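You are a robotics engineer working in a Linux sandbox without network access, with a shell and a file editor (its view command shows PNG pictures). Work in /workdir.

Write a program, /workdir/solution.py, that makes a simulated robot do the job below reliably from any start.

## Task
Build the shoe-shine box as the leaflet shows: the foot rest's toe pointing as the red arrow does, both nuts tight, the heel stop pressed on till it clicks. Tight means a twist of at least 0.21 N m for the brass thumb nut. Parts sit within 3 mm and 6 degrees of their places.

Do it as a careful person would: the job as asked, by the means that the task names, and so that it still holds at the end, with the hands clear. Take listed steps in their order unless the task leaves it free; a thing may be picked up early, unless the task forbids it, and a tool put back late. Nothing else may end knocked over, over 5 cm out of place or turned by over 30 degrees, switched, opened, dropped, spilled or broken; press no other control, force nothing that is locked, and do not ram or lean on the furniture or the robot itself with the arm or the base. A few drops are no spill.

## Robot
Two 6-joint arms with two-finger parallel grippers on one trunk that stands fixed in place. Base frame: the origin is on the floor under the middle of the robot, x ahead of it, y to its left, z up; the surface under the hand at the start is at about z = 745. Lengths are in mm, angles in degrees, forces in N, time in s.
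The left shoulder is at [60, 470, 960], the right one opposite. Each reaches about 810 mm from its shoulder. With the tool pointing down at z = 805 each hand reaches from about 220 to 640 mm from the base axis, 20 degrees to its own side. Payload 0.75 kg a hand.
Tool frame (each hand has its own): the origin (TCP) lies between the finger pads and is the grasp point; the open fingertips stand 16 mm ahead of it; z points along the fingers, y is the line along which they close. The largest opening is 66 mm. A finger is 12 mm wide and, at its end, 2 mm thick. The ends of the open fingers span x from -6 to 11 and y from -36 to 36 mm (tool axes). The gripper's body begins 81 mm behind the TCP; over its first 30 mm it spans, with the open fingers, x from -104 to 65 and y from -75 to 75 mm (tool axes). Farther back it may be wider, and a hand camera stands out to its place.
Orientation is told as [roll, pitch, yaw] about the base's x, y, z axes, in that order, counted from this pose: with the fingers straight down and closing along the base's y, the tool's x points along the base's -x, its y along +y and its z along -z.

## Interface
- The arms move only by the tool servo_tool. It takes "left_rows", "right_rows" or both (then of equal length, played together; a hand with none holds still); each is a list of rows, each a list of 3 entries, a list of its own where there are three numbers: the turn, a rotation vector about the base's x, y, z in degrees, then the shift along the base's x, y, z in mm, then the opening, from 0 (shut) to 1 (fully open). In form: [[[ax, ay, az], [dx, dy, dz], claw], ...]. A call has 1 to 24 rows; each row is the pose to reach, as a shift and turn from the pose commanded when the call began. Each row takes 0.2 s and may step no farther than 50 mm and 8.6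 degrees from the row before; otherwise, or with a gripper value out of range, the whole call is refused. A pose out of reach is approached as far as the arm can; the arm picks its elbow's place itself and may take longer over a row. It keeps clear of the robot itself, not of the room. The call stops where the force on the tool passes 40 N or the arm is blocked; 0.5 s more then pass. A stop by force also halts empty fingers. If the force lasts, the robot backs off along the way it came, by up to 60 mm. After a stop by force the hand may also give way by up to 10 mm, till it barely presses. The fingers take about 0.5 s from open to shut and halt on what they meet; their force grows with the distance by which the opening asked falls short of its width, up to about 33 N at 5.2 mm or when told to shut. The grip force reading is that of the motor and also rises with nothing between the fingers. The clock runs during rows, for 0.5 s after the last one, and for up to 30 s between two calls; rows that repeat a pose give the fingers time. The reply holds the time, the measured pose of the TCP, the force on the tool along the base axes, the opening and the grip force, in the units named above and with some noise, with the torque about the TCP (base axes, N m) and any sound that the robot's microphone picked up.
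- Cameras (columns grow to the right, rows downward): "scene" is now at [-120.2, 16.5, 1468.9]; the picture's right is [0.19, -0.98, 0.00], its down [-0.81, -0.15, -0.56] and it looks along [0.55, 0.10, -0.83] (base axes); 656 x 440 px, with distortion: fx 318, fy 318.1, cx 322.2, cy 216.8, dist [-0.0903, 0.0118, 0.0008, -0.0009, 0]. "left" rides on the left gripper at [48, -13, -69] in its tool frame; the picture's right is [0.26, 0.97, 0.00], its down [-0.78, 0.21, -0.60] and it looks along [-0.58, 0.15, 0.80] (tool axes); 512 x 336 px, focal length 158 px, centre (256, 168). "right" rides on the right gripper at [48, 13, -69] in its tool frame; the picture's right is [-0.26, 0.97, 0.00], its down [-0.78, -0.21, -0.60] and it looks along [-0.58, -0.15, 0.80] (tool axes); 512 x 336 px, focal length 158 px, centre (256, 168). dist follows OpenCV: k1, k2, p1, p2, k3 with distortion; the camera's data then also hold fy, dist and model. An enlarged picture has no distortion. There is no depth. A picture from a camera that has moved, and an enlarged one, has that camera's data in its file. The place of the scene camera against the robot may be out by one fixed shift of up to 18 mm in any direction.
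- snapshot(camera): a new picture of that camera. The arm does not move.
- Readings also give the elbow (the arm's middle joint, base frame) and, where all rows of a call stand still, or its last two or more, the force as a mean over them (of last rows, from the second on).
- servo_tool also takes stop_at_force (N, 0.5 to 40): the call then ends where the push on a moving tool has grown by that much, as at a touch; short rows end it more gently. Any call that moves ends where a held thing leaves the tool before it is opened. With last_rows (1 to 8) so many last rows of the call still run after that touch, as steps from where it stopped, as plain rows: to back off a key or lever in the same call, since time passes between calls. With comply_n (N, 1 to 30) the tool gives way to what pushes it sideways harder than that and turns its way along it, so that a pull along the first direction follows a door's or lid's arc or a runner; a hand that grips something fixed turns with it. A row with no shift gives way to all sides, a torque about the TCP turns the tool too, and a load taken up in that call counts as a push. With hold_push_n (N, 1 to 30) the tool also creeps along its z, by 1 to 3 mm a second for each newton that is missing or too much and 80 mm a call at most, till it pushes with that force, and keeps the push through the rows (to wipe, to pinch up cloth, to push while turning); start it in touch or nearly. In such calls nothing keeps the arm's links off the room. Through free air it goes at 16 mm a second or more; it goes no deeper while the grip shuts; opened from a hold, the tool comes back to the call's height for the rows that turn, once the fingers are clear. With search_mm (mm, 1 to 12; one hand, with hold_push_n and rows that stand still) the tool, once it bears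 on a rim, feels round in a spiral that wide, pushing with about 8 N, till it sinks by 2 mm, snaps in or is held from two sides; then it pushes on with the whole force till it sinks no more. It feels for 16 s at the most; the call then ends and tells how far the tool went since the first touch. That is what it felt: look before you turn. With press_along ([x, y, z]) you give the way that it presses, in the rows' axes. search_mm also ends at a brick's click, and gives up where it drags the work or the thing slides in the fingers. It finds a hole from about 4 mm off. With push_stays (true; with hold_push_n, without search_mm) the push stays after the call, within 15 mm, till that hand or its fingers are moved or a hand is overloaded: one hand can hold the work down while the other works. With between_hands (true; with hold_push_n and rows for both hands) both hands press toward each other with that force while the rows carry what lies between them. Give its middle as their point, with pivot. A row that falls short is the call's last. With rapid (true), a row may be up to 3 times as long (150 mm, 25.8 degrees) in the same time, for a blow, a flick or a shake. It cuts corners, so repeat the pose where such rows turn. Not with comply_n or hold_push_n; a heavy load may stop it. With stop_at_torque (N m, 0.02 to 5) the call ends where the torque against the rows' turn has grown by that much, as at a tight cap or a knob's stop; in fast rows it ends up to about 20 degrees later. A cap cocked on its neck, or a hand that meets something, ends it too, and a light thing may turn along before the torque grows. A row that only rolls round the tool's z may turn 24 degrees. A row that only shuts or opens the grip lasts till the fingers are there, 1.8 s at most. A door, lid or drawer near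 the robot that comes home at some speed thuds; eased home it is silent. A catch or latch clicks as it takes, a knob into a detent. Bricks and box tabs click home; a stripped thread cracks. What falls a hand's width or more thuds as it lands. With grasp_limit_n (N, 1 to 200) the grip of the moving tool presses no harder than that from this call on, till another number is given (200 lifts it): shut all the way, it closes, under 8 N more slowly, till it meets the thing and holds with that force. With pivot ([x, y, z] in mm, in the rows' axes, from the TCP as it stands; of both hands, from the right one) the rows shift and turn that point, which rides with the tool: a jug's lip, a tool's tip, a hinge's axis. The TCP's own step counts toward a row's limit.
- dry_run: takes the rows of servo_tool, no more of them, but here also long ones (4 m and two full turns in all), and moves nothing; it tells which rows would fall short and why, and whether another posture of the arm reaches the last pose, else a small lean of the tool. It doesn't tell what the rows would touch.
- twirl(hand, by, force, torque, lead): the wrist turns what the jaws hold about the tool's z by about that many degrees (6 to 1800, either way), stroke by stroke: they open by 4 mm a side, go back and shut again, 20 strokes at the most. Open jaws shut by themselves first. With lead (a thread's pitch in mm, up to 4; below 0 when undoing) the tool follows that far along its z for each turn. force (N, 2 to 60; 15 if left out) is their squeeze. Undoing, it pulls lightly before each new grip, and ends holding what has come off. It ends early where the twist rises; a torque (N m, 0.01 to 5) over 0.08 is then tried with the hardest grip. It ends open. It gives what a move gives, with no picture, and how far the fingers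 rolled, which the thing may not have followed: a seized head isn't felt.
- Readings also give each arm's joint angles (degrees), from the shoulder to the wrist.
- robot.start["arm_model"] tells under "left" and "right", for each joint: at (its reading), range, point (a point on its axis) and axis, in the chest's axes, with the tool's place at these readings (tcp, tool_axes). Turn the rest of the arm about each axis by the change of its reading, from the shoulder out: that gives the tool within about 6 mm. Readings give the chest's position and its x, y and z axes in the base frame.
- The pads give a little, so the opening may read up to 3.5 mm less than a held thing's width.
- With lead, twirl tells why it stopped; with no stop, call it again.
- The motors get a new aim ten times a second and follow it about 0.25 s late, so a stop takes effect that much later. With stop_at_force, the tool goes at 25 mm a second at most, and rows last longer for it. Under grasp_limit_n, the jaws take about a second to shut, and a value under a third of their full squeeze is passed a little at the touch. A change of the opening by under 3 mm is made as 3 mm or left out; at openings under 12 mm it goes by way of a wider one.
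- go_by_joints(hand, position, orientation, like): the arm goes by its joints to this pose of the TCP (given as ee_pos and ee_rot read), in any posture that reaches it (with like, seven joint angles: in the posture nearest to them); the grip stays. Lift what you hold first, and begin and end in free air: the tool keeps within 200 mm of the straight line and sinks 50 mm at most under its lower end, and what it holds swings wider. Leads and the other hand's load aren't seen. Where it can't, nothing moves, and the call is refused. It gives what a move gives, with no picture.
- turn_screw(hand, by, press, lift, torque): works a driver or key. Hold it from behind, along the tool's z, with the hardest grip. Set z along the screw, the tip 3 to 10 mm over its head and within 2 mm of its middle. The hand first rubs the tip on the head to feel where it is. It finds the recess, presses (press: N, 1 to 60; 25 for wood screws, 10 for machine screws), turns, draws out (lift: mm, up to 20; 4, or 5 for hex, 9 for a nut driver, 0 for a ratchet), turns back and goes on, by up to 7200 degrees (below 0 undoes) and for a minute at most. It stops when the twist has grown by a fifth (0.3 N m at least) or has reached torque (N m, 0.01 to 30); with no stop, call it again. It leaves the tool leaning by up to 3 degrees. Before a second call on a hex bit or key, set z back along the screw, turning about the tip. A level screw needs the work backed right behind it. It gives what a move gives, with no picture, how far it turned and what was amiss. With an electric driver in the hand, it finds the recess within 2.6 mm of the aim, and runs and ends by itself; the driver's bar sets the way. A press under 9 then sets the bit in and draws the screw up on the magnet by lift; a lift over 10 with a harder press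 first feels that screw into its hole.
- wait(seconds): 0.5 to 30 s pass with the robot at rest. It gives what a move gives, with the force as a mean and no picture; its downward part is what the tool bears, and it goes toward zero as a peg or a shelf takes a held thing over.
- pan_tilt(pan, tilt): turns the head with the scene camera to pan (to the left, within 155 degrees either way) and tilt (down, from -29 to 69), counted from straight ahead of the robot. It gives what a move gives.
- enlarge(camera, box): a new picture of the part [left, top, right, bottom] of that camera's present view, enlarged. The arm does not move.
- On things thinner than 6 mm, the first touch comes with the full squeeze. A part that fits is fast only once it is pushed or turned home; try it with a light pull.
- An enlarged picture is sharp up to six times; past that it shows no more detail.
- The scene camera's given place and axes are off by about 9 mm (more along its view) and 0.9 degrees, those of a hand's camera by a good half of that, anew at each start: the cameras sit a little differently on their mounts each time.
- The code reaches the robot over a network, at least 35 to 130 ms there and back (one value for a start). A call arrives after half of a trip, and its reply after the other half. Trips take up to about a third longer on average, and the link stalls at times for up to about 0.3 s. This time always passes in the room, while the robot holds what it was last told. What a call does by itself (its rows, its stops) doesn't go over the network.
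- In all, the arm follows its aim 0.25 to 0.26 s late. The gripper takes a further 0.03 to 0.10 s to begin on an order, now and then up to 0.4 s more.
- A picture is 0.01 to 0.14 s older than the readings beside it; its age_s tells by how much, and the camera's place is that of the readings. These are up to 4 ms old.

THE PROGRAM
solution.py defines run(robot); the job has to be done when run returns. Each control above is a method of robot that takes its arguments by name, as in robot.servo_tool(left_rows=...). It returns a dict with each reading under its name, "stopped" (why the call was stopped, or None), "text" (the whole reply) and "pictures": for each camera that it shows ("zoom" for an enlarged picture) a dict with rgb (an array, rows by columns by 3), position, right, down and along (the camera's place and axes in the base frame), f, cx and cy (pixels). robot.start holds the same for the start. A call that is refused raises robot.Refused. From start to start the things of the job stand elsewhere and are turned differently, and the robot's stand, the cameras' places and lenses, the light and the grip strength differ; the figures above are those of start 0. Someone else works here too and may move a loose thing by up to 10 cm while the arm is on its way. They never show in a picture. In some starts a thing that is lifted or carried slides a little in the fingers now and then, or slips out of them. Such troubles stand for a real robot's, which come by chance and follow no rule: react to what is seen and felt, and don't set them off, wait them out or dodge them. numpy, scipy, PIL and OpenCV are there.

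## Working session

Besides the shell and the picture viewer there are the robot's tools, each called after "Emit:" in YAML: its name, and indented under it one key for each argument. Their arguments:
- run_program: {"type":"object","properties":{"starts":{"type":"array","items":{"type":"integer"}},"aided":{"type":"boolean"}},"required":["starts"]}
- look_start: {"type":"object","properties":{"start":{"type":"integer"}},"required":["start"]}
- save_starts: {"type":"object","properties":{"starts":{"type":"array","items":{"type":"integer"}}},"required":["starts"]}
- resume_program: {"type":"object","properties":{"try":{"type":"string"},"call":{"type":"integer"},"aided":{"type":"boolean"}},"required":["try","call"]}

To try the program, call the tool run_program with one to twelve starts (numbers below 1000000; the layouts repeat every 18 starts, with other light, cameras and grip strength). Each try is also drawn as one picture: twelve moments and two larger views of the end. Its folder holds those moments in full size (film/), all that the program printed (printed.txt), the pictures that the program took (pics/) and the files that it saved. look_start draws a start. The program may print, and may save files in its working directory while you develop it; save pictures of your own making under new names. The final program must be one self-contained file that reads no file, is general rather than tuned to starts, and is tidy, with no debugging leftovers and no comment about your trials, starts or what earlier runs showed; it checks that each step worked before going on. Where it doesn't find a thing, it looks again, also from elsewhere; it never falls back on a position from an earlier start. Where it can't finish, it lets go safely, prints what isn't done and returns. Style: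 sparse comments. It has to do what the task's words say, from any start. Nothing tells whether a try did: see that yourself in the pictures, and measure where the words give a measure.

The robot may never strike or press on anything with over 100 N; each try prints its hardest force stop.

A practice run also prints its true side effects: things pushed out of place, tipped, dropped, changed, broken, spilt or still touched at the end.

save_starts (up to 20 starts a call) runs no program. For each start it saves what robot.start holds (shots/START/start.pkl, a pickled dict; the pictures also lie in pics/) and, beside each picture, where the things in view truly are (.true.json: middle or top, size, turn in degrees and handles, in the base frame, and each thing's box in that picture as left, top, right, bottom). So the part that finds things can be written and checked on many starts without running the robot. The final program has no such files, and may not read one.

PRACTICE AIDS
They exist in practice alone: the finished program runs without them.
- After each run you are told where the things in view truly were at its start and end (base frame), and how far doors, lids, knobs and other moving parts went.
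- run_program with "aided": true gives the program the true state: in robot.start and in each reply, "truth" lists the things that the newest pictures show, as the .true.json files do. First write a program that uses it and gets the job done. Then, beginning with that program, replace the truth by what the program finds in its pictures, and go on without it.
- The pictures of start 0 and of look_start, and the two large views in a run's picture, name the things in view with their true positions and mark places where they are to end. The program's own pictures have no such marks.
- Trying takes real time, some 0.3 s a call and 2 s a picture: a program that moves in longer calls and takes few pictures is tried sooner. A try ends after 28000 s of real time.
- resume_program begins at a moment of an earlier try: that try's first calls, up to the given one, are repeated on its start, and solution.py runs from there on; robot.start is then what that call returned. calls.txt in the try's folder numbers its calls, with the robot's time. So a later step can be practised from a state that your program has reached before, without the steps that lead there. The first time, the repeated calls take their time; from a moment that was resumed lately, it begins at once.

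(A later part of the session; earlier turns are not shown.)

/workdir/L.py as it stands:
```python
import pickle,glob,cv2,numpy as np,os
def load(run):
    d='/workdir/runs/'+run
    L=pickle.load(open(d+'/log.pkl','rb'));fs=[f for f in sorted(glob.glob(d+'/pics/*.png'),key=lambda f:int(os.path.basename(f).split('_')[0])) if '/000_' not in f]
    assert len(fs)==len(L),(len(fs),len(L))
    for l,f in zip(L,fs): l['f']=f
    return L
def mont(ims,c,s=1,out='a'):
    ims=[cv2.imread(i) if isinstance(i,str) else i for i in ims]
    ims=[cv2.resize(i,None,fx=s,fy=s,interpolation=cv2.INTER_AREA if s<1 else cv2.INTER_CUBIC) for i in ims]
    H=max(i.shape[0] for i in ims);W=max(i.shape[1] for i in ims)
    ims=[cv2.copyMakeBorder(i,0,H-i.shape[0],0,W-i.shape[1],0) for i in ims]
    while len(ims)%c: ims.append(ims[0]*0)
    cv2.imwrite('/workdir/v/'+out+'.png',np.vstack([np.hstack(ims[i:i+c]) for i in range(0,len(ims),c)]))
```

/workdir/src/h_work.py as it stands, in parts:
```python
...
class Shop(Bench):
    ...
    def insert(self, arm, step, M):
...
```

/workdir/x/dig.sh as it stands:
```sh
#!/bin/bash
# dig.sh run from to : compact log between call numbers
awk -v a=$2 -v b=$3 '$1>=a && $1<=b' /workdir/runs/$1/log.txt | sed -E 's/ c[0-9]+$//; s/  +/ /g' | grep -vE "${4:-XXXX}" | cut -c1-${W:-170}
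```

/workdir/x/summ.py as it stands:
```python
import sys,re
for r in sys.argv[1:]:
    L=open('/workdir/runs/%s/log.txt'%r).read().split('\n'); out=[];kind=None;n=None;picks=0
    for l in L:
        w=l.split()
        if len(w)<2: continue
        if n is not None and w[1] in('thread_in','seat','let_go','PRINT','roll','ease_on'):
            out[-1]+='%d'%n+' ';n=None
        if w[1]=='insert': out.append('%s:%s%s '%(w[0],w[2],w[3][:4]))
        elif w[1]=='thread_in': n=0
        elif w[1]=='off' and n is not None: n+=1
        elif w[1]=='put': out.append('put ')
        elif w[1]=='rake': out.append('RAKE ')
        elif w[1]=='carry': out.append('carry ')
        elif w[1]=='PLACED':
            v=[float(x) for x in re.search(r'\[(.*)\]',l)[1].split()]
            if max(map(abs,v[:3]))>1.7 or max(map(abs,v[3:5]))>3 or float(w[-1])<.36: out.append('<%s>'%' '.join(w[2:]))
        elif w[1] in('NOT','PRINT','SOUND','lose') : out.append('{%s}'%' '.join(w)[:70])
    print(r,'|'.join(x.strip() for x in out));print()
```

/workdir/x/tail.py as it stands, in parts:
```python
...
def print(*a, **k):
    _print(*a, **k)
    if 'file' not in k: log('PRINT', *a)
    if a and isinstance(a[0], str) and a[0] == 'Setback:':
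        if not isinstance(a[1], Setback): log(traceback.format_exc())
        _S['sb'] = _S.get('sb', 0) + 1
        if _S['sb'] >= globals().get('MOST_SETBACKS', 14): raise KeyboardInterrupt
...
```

Emit:
run_program:
  starts: [2026,2029,2030,2031]

```text
start 2026: the program ran to its end; ended at 2956 s after 1607 calls; force stops 0; side effects: none; picture: runs/036_start2026/film.png
truly, at the start (base frame, mm): shine box floor middle [518.0, 35.0, 817.0], turned -90.0 degrees; grooved corner post middle [655.0, 109.0, 800.0], turned 11.0 degrees; grooved corner post middle [735.0, 550.0, 800.0], turned -146.0 degrees; grooved corner post middle [794.0, 244.0, 800.0], turned 142.0 degrees; grooved corner post middle [668.0, 175.0, 800.0], turned -136.0 degrees; notched side wall middle [432.0, 398.0, 778.0], turned -101.0 degrees; tall end wall middle [525.0, 381.0, 792.0], turned -101.0 degrees; notched side wall middle [479.0, 389.0, 778.0], turned -101.0 degrees; tall end wall middle [571.0, 372.0, 792.0], turned -101.0 degrees; eared divider middle [386.0, 407.0, 778.0], turned -101.0 degrees; cross rail middle [514.0, -450.0, 752.0], turned -11.0 degrees; turned pillar middle [571.0, -329.0, 767.0], turned -179.0 degrees; cross rail middle [726.0, -408.0, 752.0], turned -45.0 degrees; turned pillar middle [334.0, -399.0, 767.0], turned -6.0 degrees; long bridge bar middle [528.0, -156.0, 757.0], turned 0.0 degrees; sole-shaped foot rest middle [540.0, -253.0, 756.0], turned -1.0 degrees
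truly, at the end (base frame, mm): shine box floor middle [290.0, -110.0, 817.0], turned -88.0 degrees; grooved corner post middle [361.0, -219.0, 807.0], turned -88.0 degrees; grooved corner post middle [229.0, -224.0, 807.0], turned -178.0 degrees; grooved corner post middle [221.0, 0.0, 807.0], turned 92.0 degrees; grooved corner post middle [353.0, 4.0, 807.0], turned 2.0 degrees; notched side wall middle [217.0, -113.0, 793.0], turned -88.0 degrees; tall end wall middle [287.0, 9.0, 807.0], turned 2.0 degrees; notched side wall middle [364.0, -107.0, 793.0], turned -88.0 degrees; tall end wall middle [296.0, -229.0, 807.0], turned -178.0 degrees; eared divider middle [290.0, -110.0, 793.0], turned 2.0 degrees; cross rail middle [295.0, -221.0, 858.0], turned -88.0 degrees; turned pillar middle [289.0, -65.0, 901.0], turned -144.0 degrees; cross rail middle [287.0, 2.0, 858.0], turned -88.0 degrees; turned pillar middle [292.0, -155.0, 901.0], turned 31.0 degrees; long bridge bar middle [291.0, -109.0, 877.0], turned -88.0 degrees; sole-shaped foot rest middle [291.0, -113.0, 924.0], turned -88.0 degrees
Setback: stopped in row 6 (left hand): the held thing left the tool; the commanded pose is now the measured one
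Setback: the fingers missed the post
Setback: the rail doesn't go in
Setback: the rail doesn't go in
Setback: the rail doesn't go in
The box is built.
placed 18 of 18

start 2029: the program ran to its end; ended at 2070 s after 1176 calls; force stops 0; side effects: none; picture: runs/036_start2029/film.png
truly, at the start (base frame, mm): shine box floor middle [394.0, 126.0, 817.0], turned -179.0 degrees; grooved corner post middle [496.0, 457.0, 806.0], turned -101.0 degrees; grooved corner post middle [589.0, 147.0, 800.0], turned 149.0 degrees; grooved corner post middle [568.0, 586.0, 800.0], turned 120.0 degrees; grooved corner post middle [472.0, 266.0, 806.0], turned 93.0 degrees; notched side wall middle [388.0, 373.0, 778.0], turned -95.0 degrees; tall end wall middle [482.0, 364.0, 792.0], turned -95.0 degrees; notched side wall middle [435.0, 369.0, 778.0], turned -95.0 degrees; tall end wall middle [528.0, 360.0, 792.0], turned -95.0 degrees; eared divider middle [341.0, 377.0, 778.0], turned -95.0 degrees; cross rail middle [610.0, -240.0, 752.0], turned -92.0 degrees; turned pillar middle [465.0, -230.0, 767.0], turned -97.0 degrees; cross rail middle [749.0, -351.0, 752.0], turned 114.0 degrees; turned pillar middle [529.0, -304.0, 767.0], turned 88.0 degrees; long bridge bar middle [563.0, -78.0, 757.0], turned 0.0 degrees; sole-shaped foot rest middle [595.0, -162.0, 756.0], turned 0.0 degrees
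truly, at the end (base frame, mm): shine box floor middle [302.0, -104.0, 817.0], turned 90.0 degrees; grooved corner post middle [236.0, -215.0, 807.0], turned 180.0 degrees; grooved corner post middle [368.0, -216.0, 807.0], turned -90.0 degrees; grooved corner post middle [237.0, 8.0, 807.0], turned 90.0 degrees; notched side wall middle [229.0, -103.0, 793.0], turned -90.0 degrees; tall end wall middle [303.0, 15.0, 807.0], turned 0.0 degrees; notched side wall middle [377.0, -103.0, 793.0], turned -90.0 degrees; tall end wall middle [303.0, -223.0, 807.0], turned 180.0 degrees; eared divider middle [304.0, -104.0, 793.0], turned 0.0 degrees; cross rail middle [302.0, -216.0, 858.0], turned -90.0 degrees; turned pillar middle [303.0, -59.0, 901.0], turned -67.0 degrees; cross rail middle [303.0, 8.0, 858.0], turned 90.0 degrees; turned pillar middle [302.0, -149.0, 901.0], turned 119.0 degrees; long bridge bar middle [303.0, -104.0, 877.0], turned -90.0 degrees; sole-shaped foot rest middle [302.0, -102.0, 924.0], turned 89.0 degrees; brass thumb nut middle [303.0, 8.0, 887.0], turned 104.0 degrees
Setback: stopped in row 7 (left hand): the held thing left the tool; the commanded pose is now the measured one
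Setback: stopped in row 3 (right hand): the held thing left the tool; the commanded pose is now the measured one
The box is built.
placed 18 of 18

start 2030: the program ran to its end; ended at 1842 s after 1014 calls; force stops 0; side effects: none; picture: runs/036_start2030/film.png
truly, at the start (base frame, mm): shine box floor middle [502.0, 54.0, 817.0], turned -90.0 degrees; grooved corner post middle [569.0, 465.0, 806.0], turned -9.0 degrees; grooved corner post middle [777.0, 249.0, 800.0], turned -51.0 degrees; grooved corner post middle [475.0, 224.0, 772.0], turned 90.0 degrees; grooved corner post middle [750.0, 306.0, 800.0], turned -117.0 degrees; notched side wall middle [400.0, 403.0, 778.0], turned -105.0 degrees; tall end wall middle [491.0, 379.0, 792.0], turned -105.0 degrees; notched side wall middle [445.0, 391.0, 778.0], turned -105.0 degrees; tall end wall middle [536.0, 367.0, 792.0], turned -105.0 degrees; eared divider middle [354.0, 415.0, 778.0], turned -105.0 degrees; cross rail middle [667.0, -400.0, 752.0], turned 92.0 degrees; turned pillar middle [392.0, -411.0, 767.0], turned -157.0 degrees; cross rail middle [630.0, -481.0, 752.0], turned -84.0 degrees; turned pillar middle [507.0, -436.0, 767.0], turned -12.0 degrees; long bridge bar middle [557.0, -168.0, 757.0], turned -6.0 degrees; sole-shaped foot rest middle [607.0, -253.0, 756.0], turned -2.0 degrees
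truly, at the end (base frame, mm): shine box floor middle [292.0, -112.0, 817.0], turned -92.0 degrees; grooved corner post middle [356.0, -225.0, 807.0], turned -92.0 degrees; grooved corner post middle [362.0, -2.0, 807.0], turned -2.0 degrees; grooved corner post middle [223.0, -222.0, 807.0], turned 178.0 degrees; grooved corner post middle [229.0, 2.0, 807.0], turned 89.0 degrees; notched side wall middle [218.0, -111.0, 793.0], turned 88.0 degrees; tall end wall middle [295.0, 7.0, 807.0], turned 179.0 degrees; notched side wall middle [367.0, -114.0, 793.0], turned 89.0 degrees; tall end wall middle [289.0, -231.0, 807.0], turned -1.0 degrees; eared divider middle [293.0, -112.0, 793.0], turned 179.0 degrees; cross rail middle [295.0, 0.0, 858.0], turned 89.0 degrees; turned pillar middle [291.0, -158.0, 901.0], turned -125.0 degrees; cross rail middle [290.0, -224.0, 858.0], turned -91.0 degrees; turned pillar middle [293.0, -68.0, 901.0], turned 44.0 degrees; long bridge bar middle [293.0, -113.0, 877.0], turned 88.0 degrees; sole-shaped foot rest middle [291.0, -115.0, 924.0], turned -92.0 degrees
Setback: the post is not where it was
The box is built.
placed 18 of 18

start 2031: the program ran to its end; ended at 1935 s after 1103 calls; force stops 0; side effects: none; picture: runs/036_start2031/film.png
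truly, at the start (base frame, mm): shine box floor middle [558.0, -9.0, 817.0], turned 169.0 degrees; grooved corner post middle [542.0, 531.0, 800.0], turned 76.0 degrees; grooved corner post middle [805.0, 368.0, 800.0], turned -125.0 degrees; grooved corner post middle [354.0, 166.0, 800.0], turned 36.0 degrees; grooved corner post middle [610.0, 531.0, 800.0], turned -170.0 degrees; notched side wall middle [471.0, 335.0, 778.0], turned -88.0 degrees; tall end wall middle [565.0, 339.0, 792.0], turned -88.0 degrees; notched side wall middle [518.0, 337.0, 778.0], turned -88.0 degrees; tall end wall middle [612.0, 341.0, 792.0], turned -88.0 degrees; eared divider middle [424.0, 333.0, 778.0], turned -88.0 degrees; cross rail middle [617.0, -344.0, 752.0], turned -88.0 degrees; turned pillar middle [483.0, -303.0, 767.0], turned -37.0 degrees; cross rail middle [573.0, -393.0, 752.0], turned 89.0 degrees; turned pillar middle [571.0, -483.0, 767.0], turned 104.0 degrees; long bridge bar middle [546.0, -175.0, 757.0], turned -3.0 degrees; sole-shaped foot rest middle [689.0, -256.0, 756.0], turned 3.0 degrees
truly, at the end (base frame, mm): shine box floor middle [292.0, -115.0, 817.0], turned 90.0 degrees; grooved corner post middle [357.0, -227.0, 807.0], turned -91.0 degrees; grooved corner post middle [225.0, -226.0, 807.0], turned 180.0 degrees; grooved corner post middle [227.0, -3.0, 807.0], turned 90.0 degrees; notched side wall middle [218.0, -115.0, 793.0], turned -90.0 degrees; tall end wall middle [293.0, 4.0, 807.0], turned 0.0 degrees; notched side wall middle [366.0, -116.0, 793.0], turned -91.0 degrees; tall end wall middle [291.0, -234.0, 807.0], turned 0.0 degrees; eared divider middle [293.0, -116.0, 794.0], turned 0.0 degrees; cross rail middle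 [291.0, -227.0, 858.0], turned -90.0 degrees; turned pillar middle [292.0, -160.0, 901.0], turned -8.0 degrees; cross rail middle [294.0, -3.0, 858.0], turned 90.0 degrees; turned pillar middle [293.0, -70.0, 901.0], turned 163.0 degrees; long bridge bar middle [293.0, -115.0, 877.0], turned 90.0 degrees; sole-shaped foot rest middle [292.0, -113.0, 924.0], turned 89.0 degrees; brass thumb nut middle [291.0, -227.0, 887.0], turned -21.0 degrees
Setback: the fingers missed the rail
The box is built.
placed 18 of 18
```

```bash
cd /workdir; python3 x/summ.py 036_start2026 036_start2029 036_start2030 036_start2031 | cut -c1-400
```

```text
036_start2026 put|carry|114:Lpost 1|149:Lpost 1|put|200:Lpost 2|put|{238 PRINT Setback: stopped in row 6 (left hand): the held thing left t}|put|{287 PRINT Setback: the fingers missed the post}|put|put|351:Lpost 1|382:Lside 1|411:Lside 2|444:Lend 1|473:Lend 2|505:Ldivi 2 1 1|put|put|carry|610:Rrail 1 2 4|<rail [-0.4 0.3 0.4 9.0 -0.5 -0.4] 0.53>|{663 NOT ACCEPTED}|671:Rrail 2 1 10|<rail [0.0 -0.1 0

036_start2029 put|put|carry|129:Lpost 2|170:Lpost 2|204:Lpost 1|put|256:Lpost 4|300:Lside 1|329:Lside 1|{356 PRINT Setback: stopped in row 7 (left hand): the held thing left t}|382:Lend 1|413:Lend 2|446:Ldivi 2 1 2|<divider [-0.8 2.5 -0.2 3.4 0.1 -0.2] 0.45>|put|carry|541:Rrail 2 5 1|606:Rrail 2 5 1|670:Rbrid 1 2|710:Rnut 2|put|put|861:Rnut 1|987:Rpill 1|1015:Rpill 1|1044:Rfoot|{1045 PRINT Setback

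036_start2030 {63 lose post(455.3 174.2 766.0 y56.2 t0.0) t130 c37}|{63 PRINT Setback: the post is not where it was}|put|carry|133:Lpost 1|165:Lpost 1|put|219:Lpost 2|put|276:Lpost 1|305:Lside 2|339:Lside 1|369:Lend 1|397:Lend 1|429:Ldivi 1 1 2|put|carry|515:Rrail 1 2 1|560:Rrail 1 1 1|602:Rbrid 1 1|636:Rnut 1|761:Rnut 1|869:Rpill 1|898:Rpill 2|933:Rfoot 1|961:Rheel|{1007 SOUND heard: snap}|{1014 

036_start2031 put|carry|carry|carry|155:Lpost 1|186:Lpost 1|216:Lpost 2|put|275:Lpost 2|310:Lside 1|338:Lside 2|371:Lend 1|400:Lend 2|437:Ldivi 2 1 2|put|put|carry|{548 PRINT Setback: the fingers missed the rail}|567:Rrail 2 1 1|615:Rrail 1 1 1|<rail [-0.8 -0.1 2.0 0.3 0.2 0.0] 0.64>|659:Rbrid 1 1|693:Rnut 1|804:Rnut 1|913:Rpill 2|946:Rpill 2|979:Rfoot 1|1008:Rheel|{1096 SOUND heard: snap}|{1103 P
```

View /workdir/runs/036_start2026/film.png

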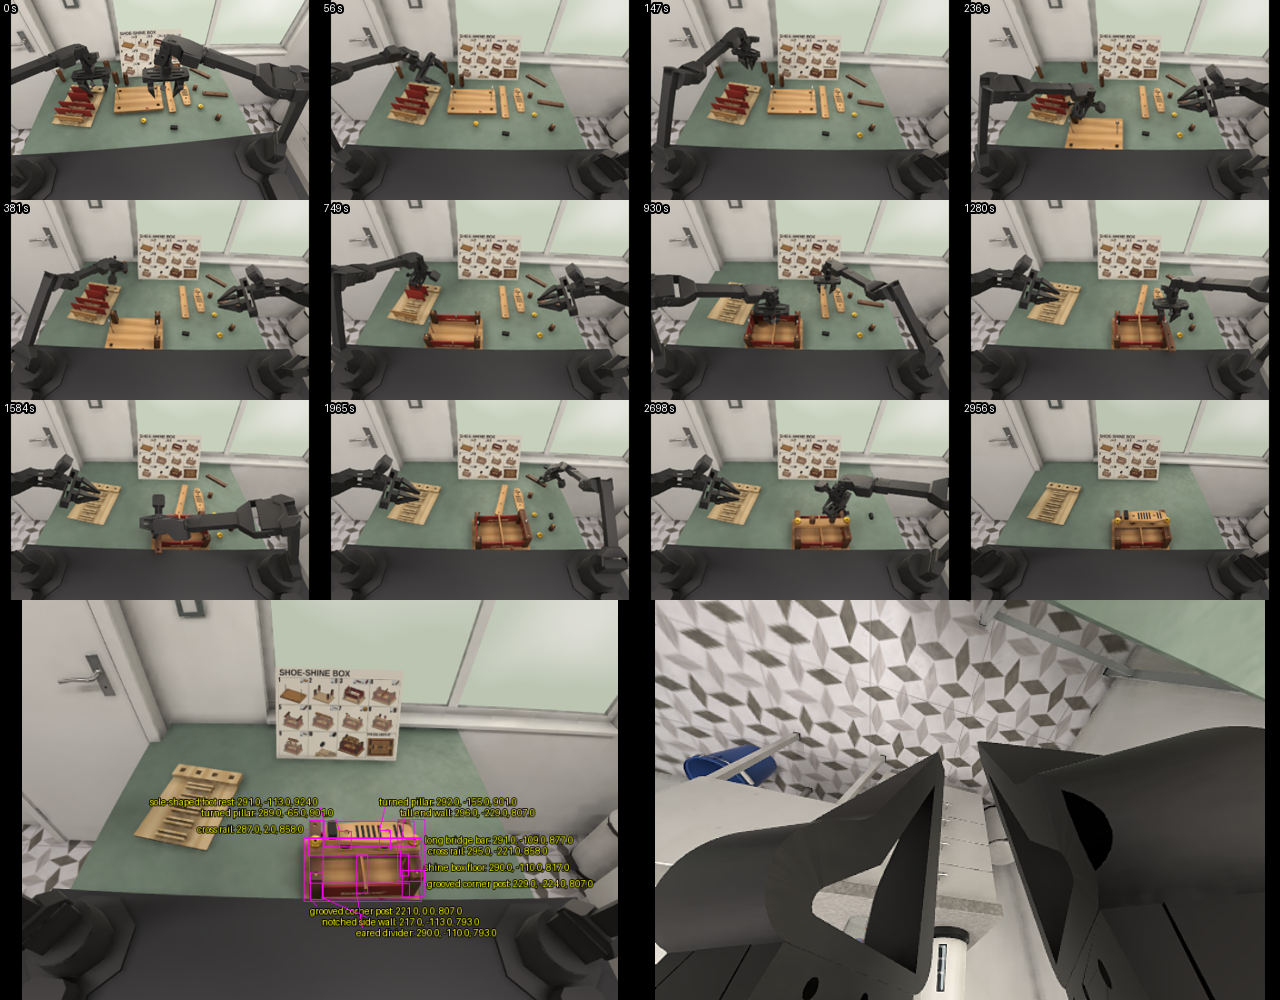

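```bash
cd /workdir; python3 x/summ.py 036_start2026 | fold -w 200; W=190 x/dig.sh 036_start2026 600 720 "CK|-> (True|False)" | head -90
```

```text
036_start2026 put|carry|114:Lpost 1|149:Lpost 1|put|200:Lpost 2|put|{238 PRINT Setback: stopped in row 6 (left hand): the held thing left t}|put|{287 PRINT Setback: the fingers missed the post}|put|pu
t|351:Lpost 1|382:Lside 1|411:Lside 2|444:Lend 1|473:Lend 2|505:Ldivi 2 1 1|put|put|carry|610:Rrail 1 2 4|<rail [-0.4 0.3 0.4 9.0 -0.5 -0.4] 0.53>|{663 NOT ACCEPTED}|671:Rrail 2 1 10|<rail [0.0 -0.1 0
.4 8.9 -1.1 0.0] 0.51>|{746 NOT ACCEPTED}|754:Rrail 1 1 14|{826 PRINT Setback: the rail doesn't go in}|837:Rrail 1 2 14|{924 PRINT Setback: the rail doesn't go in}|936:Rrail 1 1 14|{1018 PRINT Setback
: the rail doesn't go in}|put|RAKE|1049:Rrail 2 2 1|1103:Rrail 1 2 1|1150:Rbrid 3 3|1202:Rnut 4|1326:Rnut 2|1437:Rpill 2|1470:Rpill 2|1506:Rfoot 1|1535:Rheel|{1600 SOUND heard: snap}|{1607 PRINT The b
ox is built.}

 600 inspect R rail(520.1 -452.0 745.0 y169.0 t0.0) t1034
 601 fit#351 rail:0.04/190 | T[0.0 -0.1 0.0 0.0 0.0 -0.1] rail[0.0 -0.5 -0.5 -3.0 0.0 -0.0]
 602 approach R rail(491.2 -419.4 745.0 y168.1 t0.1) g(0.0 -4.0 20.5 y0.0 t0.0) t1034
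 603 inspect R rail(491.2 -419.4 745.0 y168.1 t0.1) t1038
 604 fit#352 rail:0.43/247 | T[0.0 -0.0 0.8 -0.0 -0.1 -0.0] rail[0.1 -0.0 0.1 0.0 0.0 -0.1]
 604 pick R rail(491.3 -420.8 745.7 y168.3 t0.1) g(0.0 -4.0 20.5 y0.0 t0.0) t1038
 606 mv miss [-1.01 -0.4 -0.38] [-0.29 0.19 -0.26] F [ 0.4 -0.1 1.8] w 40.6
 610 fit#353 rail:0.47/211 | rail[-0.1 0.2 -0.4 1.0 0.0 0.1]
 610 fit#354 rail:0.44/216 | rail[0.1 0.1 1.0 -1.6 0.4 0.6]
 610 fit#355 rail:0.45/215 | rail[0.1 0.1 1.1 -1.7 0.2 0.5]
 610 insert R rail (112.0 0.0 105.0 y180.0 t0.0) t1046
 614 fit#356 rail:0.48/211 | rail[0.0 -0.1 -0.3 0.4 0.2 0.1]
 614 fit#357 rail:0.48/210 | rail[-0.1 -0.1 -0.7 1.2 0.0 -0.1]
 614 fit#358 rail:0.47/210 | rail[0.0 -0.0 -0.3 0.6 0.0 0.0]
 617 fit#359 floo:0.62/132 side:0.78/92 end :0.37/142 post:0.69/141 post:0.44/286 | T[1.2 0.3 1.0 0.0 -0.1 -0.2]
 617 fit#360 floo:0.35/82 divi:0.42/212 side:0.53/96 side:0.59/212 end :0.31/48 post:0.47/206 post:0.59/179 | T[-1.1 -3.0 1.0 -0.3 0.1 -0.0]
 617 fit#361 floo:0.52/212 divi:0.45/303 side:0.55/96 side:0.63/312 end :0.36/189 rail:0.45/785 post:0.55/343 post:0.50/464 | T[-0.4 -0.1 0.9 -0.1 -0.2 -0.0] rail[0.1 0.1 0.2 -0.6 -0.2 0.1] 
 617 off [-0.4 -0.4 8.5 -0.4 -0.4 0.1]
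 617 thread_in R (112.0 0.0 105.0 y180.0 t0.0) . t1055
 622 fit#362 floo:0.66/111 side:0.80/88 end :0.32/143 post:0.65/142 post:0.42/285 | T[1.2 -0.1 1.4 0.0 -0.1 -0.2]
 622 fit#363 floo:0.35/64 divi:0.43/213 side:0.58/96 side:0.57/212 end :0.41/38 post:0.34/162 post:0.53/136 | T[-0.9 -3.6 0.6 -0.4 0.1 -0.1]
 622 fit#364 floo:0.55/173 divi:0.47/314 side:0.59/96 side:0.63/311 end :0.36/181 rail:0.50/597 post:0.47/305 post:0.45/419 | T[-0.2 -0.2 1.1 -0.2 0.3 -0.2] rail[-0.2 -0.3 -0.4 0.3 0.2 -0.2]
 622 off [0.9 -1.8 -5.5 0.4 -0.2 0.2]
 622 thread_in R (112.0 0.0 105.0 y180.0 t0.0) . t1064
 627 fit#365 floo:0.68/115 divi:0.69/48 side:0.71/122 end :0.30/158 post:0.59/175 post:0.46/316 | T[0.9 -0.1 1.5 -0.0 -0.1 -0.2]
 627 fit#366 floo:0.31/52 divi:0.43/234 side:0.74/199 side:0.57/221 end :0.39/39 post:0.29/159 post:0.49/109 | T[-0.7 -4.0 1.0 -0.4 0.1 -0.2]
 627 fit#367 floo:0.59/196 divi:0.49/356 side:0.70/221 side:0.62/347 end :0.32/197 rail:0.50/605 post:0.44/337 post:0.47/429 | T[1.2 -0.3 0.8 -0.2 0.0 -0.1] rail[0.3 -1.7 1.0 -0.9 -0.3 0.3] 
 627 off [1.6 -2.5 0.0 -1.6 -0.8 0.5]
 632 fit#368 floo:0.69/110 divi:0.70/48 side:0.71/122 end :0.29/158 post:0.55/171 post:0.45/317 | T[0.9 0.0 1.6 0.0 -0.1 -0.3]
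 632 fit#369 floo:0.33/52 divi:0.43/233 side:0.75/199 side:0.57/222 end :0.39/39 post:0.30/140 post:0.50/100 | T[-0.7 -4.3 1.0 -0.4 0.1 -0.2]
 632 fit#370 floo:0.57/190 divi:0.49/352 side:0.71/220 side:0.62/352 end :0.31/197 rail:0.49/600 post:0.43/304 post:0.45/418 | T[0.7 -0.2 0.8 -0.1 -0.1 -0.4] rail[-0.6 1.1 -0.5 0.7 -0.2 -0.9
 632 off [0.1 1.5 -5.3 0.4 -0.5 -0.3]
 632 thread_in R (112.0 0.0 105.0 y180.0 t0.0) . t1082
 637 fit#371 floo:0.61/114 divi:0.69/76 side:0.29/54 side:0.70/144 end :0.22/103 post:0.46/159 post:0.38/280 | T[0.2 -1.6 -0.3 -0.1 0.0 -0.1]
 637 fit#372 floo:0.40/40 divi:0.43/248 side:0.75/203 side:0.57/221 end :0.38/39 post:0.21/149 post:0.53/70 | T[0.7 -4.3 -2.0 -0.4 -0.1 -0.2]
 637 fit#373 floo:0.58/194 divi:0.50/377 side:0.65/254 side:0.62/370 end :0.20/169 rail:0.44/590 post:0.34/311 post:0.41/338 | T[1.1 -0.6 0.5 -0.2 -0.0 -0.4] rail[0.2 -0.4 0.3 0.9 0.8 0.6] f
 637 off [1.3 -1.1 -2.8 0.9 0.1 0.9]
 641 fit#374 floo:0.61/112 divi:0.71/74 side:0.28/52 side:0.69/141 end :0.28/31 post:0.49/147 post:0.37/271 | T[0.0 -0.1 0.8 0.0 0.0 -0.1]
 641 fit#375 floo:0.39/45 divi:0.42/248 side:0.74/204 side:0.54/226 end :0.41/39 post:0.24/144 post:0.50/74 | T[0.7 -5.1 -0.6 -0.5 -0.0 -0.0]
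 641 fit#376 floo:0.53/196 divi:0.50/386 side:0.65/256 side:0.59/373 end :0.29/106 rail:0.46/566 post:0.35/307 post:0.39/317 | T[1.4 -0.2 0.5 -0.2 -0.1 -0.5] rail[-0.3 0.1 -0.5 3.5 -0.2 -0.5
 641 off [0.2 -0.9 -5.9 3.6 -0.4 -0.1]
 645 fit#377 floo:0.68/112 divi:0.71/75 side:0.30/52 side:0.69/142 end :0.34/31 post:0.53/147 post:0.40/269 | T[0.4 0.7 1.9 0.1 -0.0 -0.1]
 645 fit#378 floo:0.34/42 divi:0.44/244 side:0.73/206 side:0.54/187 end :0.40/39 post:0.29/142 post:0.52/70 | T[-0.9 -4.7 0.6 -0.5 0.1 -0.1]
 645 fit#379 floo:0.59/194 divi:0.52/391 side:0.65/256 side:0.60/338 end :0.28/122 rail:0.42/733 post:0.39/314 post:0.41/318 | T[1.3 -0.3 0.7 -0.3 -0.1 -0.1] rail[0.3 0.1 -0.3 3.8 0.3 0.3] f
 645 off [1.6 -0.7 -4.6 3.6 -0.0 0.3]
 649 fit#380 floo:0.66/112 divi:0.70/76 side:0.27/52 side:0.69/142 end :0.31/32 post:0.48/143 post:0.38/273 | T[0.3 -0.1 0.7 0.0 -0.0 -0.2]
 649 fit#381 floo:0.41/41 divi:0.43/244 side:0.74/202 side:0.54/187 end :0.43/39 post:0.18/143 post:0.49/65 | T[1.1 -6.4 -1.9 -0.5 -0.1 -0.1]
 649 fit#382 floo:0.57/194 divi:0.50/412 side:0.64/257 side:0.60/349 end :0.29/137 rail:0.42/533 post:0.32/306 post:0.40/335 | T[1.1 -0.3 0.4 -0.3 0.1 -0.3] rail[0.4 0.3 0.7 0.7 -0.0 0.8] fl
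 649 off [1.8 -1.9 -3.3 0.7 -0.2 1.2]
 649 seat R (112.0 0.0 105.0 y180.0 t0.0) t1113
 650 mv miss [2.35 1.08 4.51] [ 0.36 -0.13 0.25] F [-0.2 -3.1 13. ] w 27.1
 653 fit#383 floo:0.65/140 divi:0.67/105 side:0.27/92 side:0.71/148 end :0.28/51 post:0.54/139 post:0.36/229 | T[0.6 0.5 0.8 0.1 -0.1 -0.2]
 653 fit#384 floo:0.35/42 divi:0.43/256 side:0.73/211 side:0.53/192 end :0.42/40 post:0.18/146 post:0.51/58 | T[0.5 -5.7 -1.9 -0.5 -0.0 -0.1]
 653 fit#385 floo:0.57/230 divi:0.49/427 side:0.59/302 side:0.59/349 end :0.35/91 rail:0.32/682 post:0.34/326 post:0.38/297 | T[1.3 -0.2 1.1 -0.5 0.1 -0.5] rail[0.7 2.9 1.9 3.9 -0.6 1.3] flo
 653 off [1.7 0.5 2.7 3.7 -1.1 1.8]
 657 fit#386 floo:0.65/139 divi:0.63/105 side:0.31/91 side:0.69/151 end :0.31/51 post:0.54/144 post:0.42/246 | T[0.2 0.1 1.0 0.1 -0.0 -0.2]
 657 fit#387 floo:0.41/37 divi:0.43/256 side:0.72/210 side:0.56/188 end :0.35/32 post:0.15/134 post:0.57/47 | T[3.3 -4.7 -1.2 -0.4 -0.2 -0.1]
 657 fit#388 floo:0.56/222 divi:0.50/444 side:0.60/301 side:0.60/361 end :0.31/82 rail:0.30/630 post:0.33/323 post:0.41/288 | T[1.4 -0.5 1.2 -0.6 0.3 -0.4] rail[-0.1 1.8 0.6 4.3 -0.6 -0.2] f
 657 fit#389 rail:0.45/604 | rail[-0.5 -0.3 -2.4 4.3 0.2 -1.0]
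 657 fit#390 rail:0.45/610 | rail[-0.4 5.3 -2.2 4.6 0.3 -1.1]
 657 fit#391 rail:0.45/600 | rail[-0.5 -0.4 -2.4 4.3 0.2 -1.0]
 657 fit#392 floo:0.56/216 divi:0.49/445 side:0.60/299 side:0.60/363 end :0.29/87 rail:0.46/597 post:0.33/339 post:0.46/307 | T[1.3 -0.3 0.8 -0.4 0.4 -0.1] rail[-0.1 -1.4 -0.3 0.2 0.1 0.0] f
 657 off [0.6 0.6 0.5 8.8 -0.7 -1.3]
 657 let_go R floor(300.3 -109.6 745.0 y-89.6 t0.0) t1123
 660 verify R rail(300.2 -220.9 850.5 y89.1 t8.9) rail (112.0 0.0 105.0 y180.0 t0.0) t1130
 663 fit#393 floo:0.62/177 divi:0.64/106 side:0.27/93 side:0.69/150 end :0.27/58 post:0.43/183 post:0.37/237 | T[0.4 0.6 1.1 0.1 -0.0 -0.1]
 663 fit#394 floo:0.33/45 divi:0.42/259 side:0.72/212 side:0.57/236 end :0.40/40 post:0.27/165 post:0.50/104 | T[1.6 -2.5 1.2 -0.3 -0.0 -0.1]
 663 fit#395 floo:0.56/277 divi:0.49/365 side:0.59/302 side:0.60/434 end :0.30/104 rail:0.53/640 post:0.36/356 post:0.44/394 | T[0.9 -0.0 -0.2 0.2 0.1 -0.1] rail[-1.0 0.6 -0.0 0.1 0.1 0.9] f
 663 PLACED rail [-0.4 0.3 0.4 9.0 -0.5 -0.4] 0.53
 663 fit#396 rail:0.53/638 | rail[-0.0 0.0 -0.0 -0.0 0.0 0.0]
 663 fit#397 rail:0.24/639 | rail[-0.5 -0.1 0.4 0.2 -0.1 0.2]
 663 NOT ACCEPTED
 663 approach R rail(299.8 -221.8 850.5 y90.0 t9.0) g(0.0 -4.0 20.5 y0.0 t0.0) t1130
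 664 inspect R rail(299.8 -221.8 850.5 y90.0 t9.0) t1135
 665 fit#398 floo:0.65/34 rail:0.61/228 post:0.79/74 | T[0.1 -0.0 0.2 -0.0 0.1 -0.0] floo[-0.1 0.5 0.0 0.0 -0.0 -0.3] rail[-0.0 -1.1 -0.3 1.9 0.1 0.5]
 665 pick R rail(302.5 -221.3 850.1 y90.3 t10.9) g(0.0 -4.0 20.5 y0.0 t0.0) t1135
 667 mv miss [-0.17 -0.53 0.19] [ 0.11 -0.11 -0.26] F [ 0.7 -0.2 1.8] w 40.3
 671 fit#399 rail:0.42/210 | rail[-0.6 2.9 -0.6 0.4 -0.1 -1.1]
 671 fit#400 rail:0.43/203 | rail[-0.7 3.0 -2.2 3.7 -0.2 -1.4]
 671 fit#401 rail:0.44/203 | rail[-0.7 3.0 -2.3 3.8 -0.3 -1.4]
 671 insert R rail (112.0 0.0 105.0 y180.0 t0.0) t1146
 673 fit#402 rail:0.43/213 | rail[0.5 -0.3 0.3 -0.6 -0.1 0.9]
 673 fit#403 rail:0.44/213 | rail[0.5 -0.3 0.2 -0.5 -0.2 0.9]
 673 fit#404 rail:0.43/213 | rail[0.3 -0.3 0.0 -0.1 0.0 0.6]
 676 fit#405 floo:0.66/133 side:0.80/88 end :0.36/146 post:0.71/135 post:0.46/288 | T[0.6 2.0 -0.1 -0.1 -0.0 -0.1]
 676 fit#406 floo:0.44/76 divi:0.40/209 side:0.56/95 side:0.60/219 end :0.31/47 post:0.42/196 post:0.58/176 | T[0.7 -1.9 2.3 -0.1 -0.0 0.0]
 676 fit#407 floo:0.58/206 divi:0.45/303 side:0.59/95 side:0.65/310 end :0.35/194 rail:0.49/621 post:0.54/334 post:0.51/461 | T[-1.6 0.4 0.8 -0.2 -0.0 -0.1] rail[-0.0 -0.1 0.7 -1.8 0.1 0.0] 
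 676 off [1.3 -2.6 9.1 -2.3 -0.3 1.4]
 676 thread_in R (112.0 0.0 105.0 y180.0 t0.0) . t1148
 681 fit#408 floo:0.67/116 side:0.82/88 end :0.33/146 post:0.70/138 post:0.47/285 | T[0.9 1.4 -0.1 -0.0 -0.1 -0.1]
```

```bash
cd /workdir; ls runs/036_start2026/ov | grep -E "^(617|649|663|657|746|826|1018|1049|110)" | head -30; python3 - <<'E'
import sys; sys.path.insert(0,'/workdir')
import L, glob
fs=[]
for n in (617,649,663):
    fs+=sorted(glob.glob('/workdir/runs/036_start2026/ov/%d_*.jpg'%n))[:3]
print(fs)
E
```

```text
110_0.jpg
617_0.jpg
617_1.jpg
617_2.jpg
649_0.jpg
649_1.jpg
649_2.jpg
657_0.jpg
657_1.jpg
657_2.jpg
663_0.jpg
663_1.jpg
663_2.jpg
746_0.jpg
826_0.jpg
826_1.jpg
826_2.jpg
['/workdir/runs/036_start2026/ov/617_0.jpg', '/workdir/runs/036_start2026/ov/617_1.jpg', '/workdir/runs/036_start2026/ov/617_2.jpg', '/workdir/runs/036_start2026/ov/649_0.jpg', '/workdir/runs/036_start2026/ov/649_1.jpg', '/workdir/runs/036_start2026/ov/649_2.jpg', '/workdir/runs/036_start2026/ov/663_0.jpg', '/workdir/runs/036_start2026/ov/663_1.jpg', '/workdir/runs/036_start2026/ov/663_2.jpg']
```

```bash
cd /workdir; python3 - <<'E'
import sys; sys.path.insert(0,'/workdir')
import cv2, glob, numpy as np
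fs=[]
for n in (617,663):
    fs.append([cv2.resize(cv2.imread(f),(640,430)) for f in sorted(glob.glob('/workdir/runs/036_start2026/ov/%d_*.jpg'%n))[:3]])
cv2.imwrite('v/a.png',np.vstack([np.hstack(r) for r in fs]))
E
ls runs/036_start2026/pics | head -5; ls runs/036_start2026/pics | wc -l
```

```text
000_left.json
000_left.png
000_right.json
000_right.png
000_scene.json
1538
```

View /workdir/v/a.png

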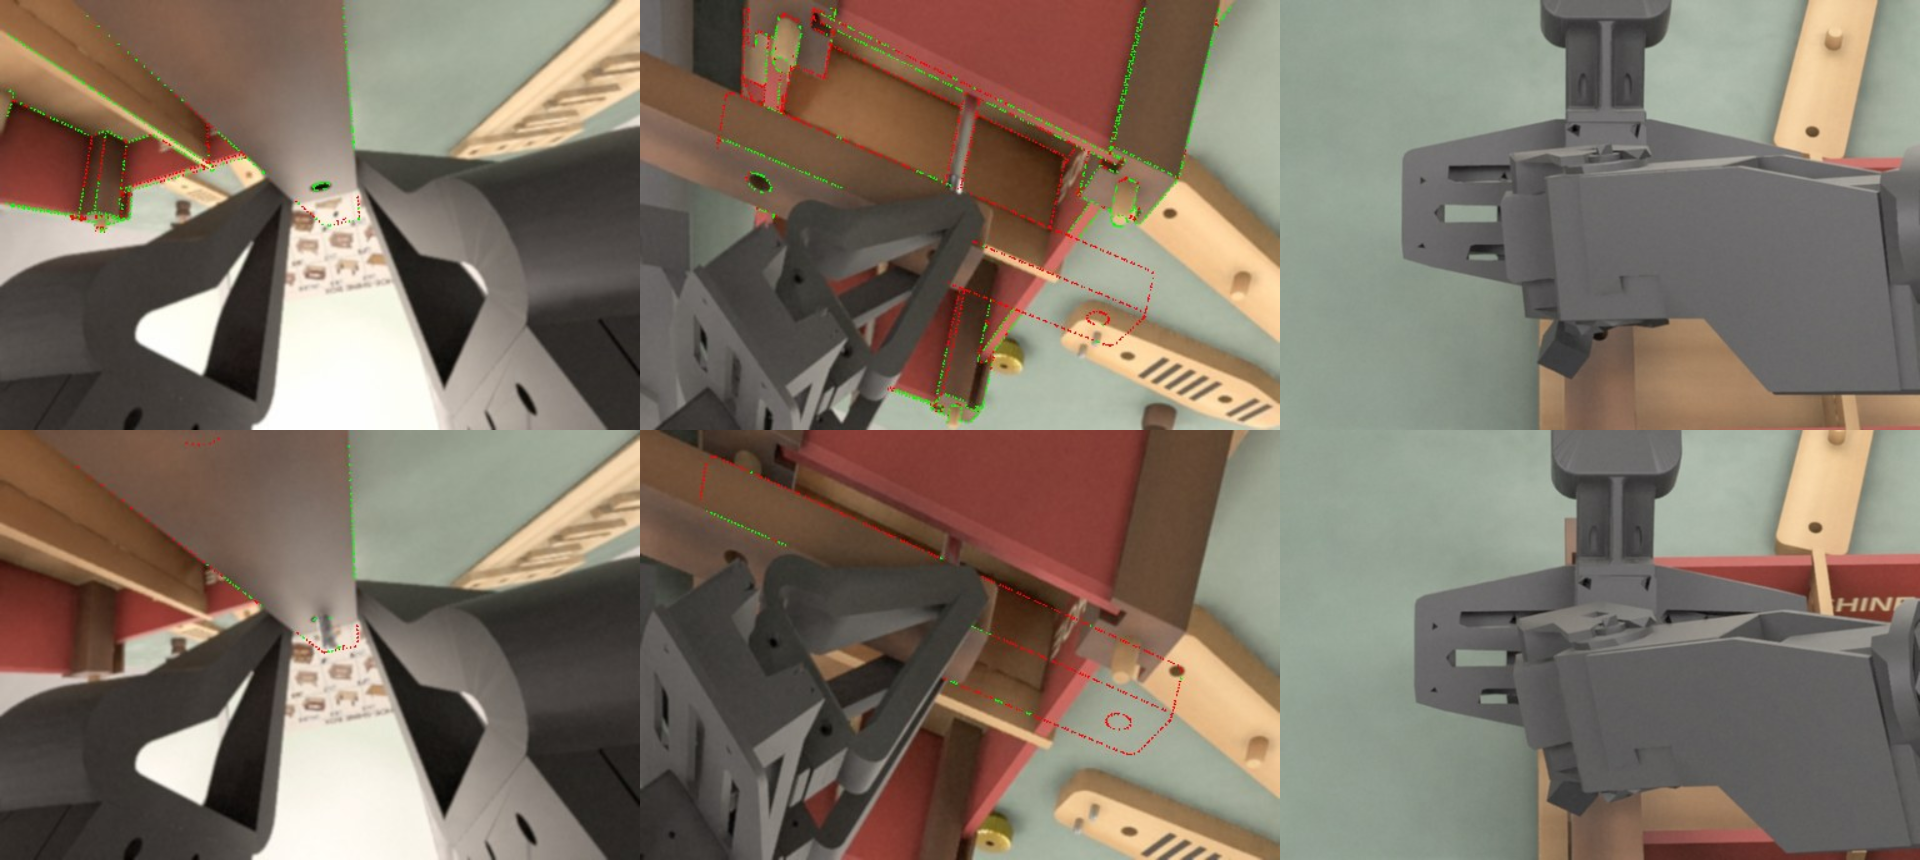

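```bash
cd /workdir; ls runs/036_start2026/ov | grep -E "^(60[0-9]|610|614)_"; ls runs/036_start2026/dump | sort -n | awk '$1+0>=340 && $1+0<=362' | tr '\n' ' '; ls runs/036_start2026/pics | grep -E "^60[0-9]"; python3 - <<'E'
import sys; sys.path.insert(0,'/workdir')
import cv2, glob, numpy as np
R='/workdir/runs/036_start2026/'
fs=[f for n in (601,604,610) for f in sorted(glob.glob(R+'ov/%d_*.jpg'%n))[:1]]+sorted(glob.glob(R+'pics/60[1-4]_*.png'))
print(fs)
ims=[cv2.resize(cv2.imread(f),(640,430)) for f in fs][:6]
while len(ims)<6: ims.append(ims[0]*0)
cv2.imwrite('v/a.png',np.vstack([np.hstack(ims[:3]),np.hstack(ims[3:])]))
E
```

```text
600_0.jpg
601_0.jpg
602_0.jpg
603_0.jpg
604_0.jpg
605_0.jpg
606_0.jpg
607_0.jpg
608_0.jpg
609_0.jpg
610_0.jpg
614_0.jpg
614_1.jpg
614_2.jpg
347.pkl 348.pkl 349.pkl 350.pkl 351.pkl 352.pkl 361.pkl 600_zoom.json
600_zoom.png
602_zoom.json
602_zoom.png
609_zoom.json
609_zoom.png
['/workdir/runs/036_start2026/ov/601_0.jpg', '/workdir/runs/036_start2026/ov/604_0.jpg', '/workdir/runs/036_start2026/ov/610_0.jpg', '/workdir/runs/036_start2026/pics/602_zoom.png']
```

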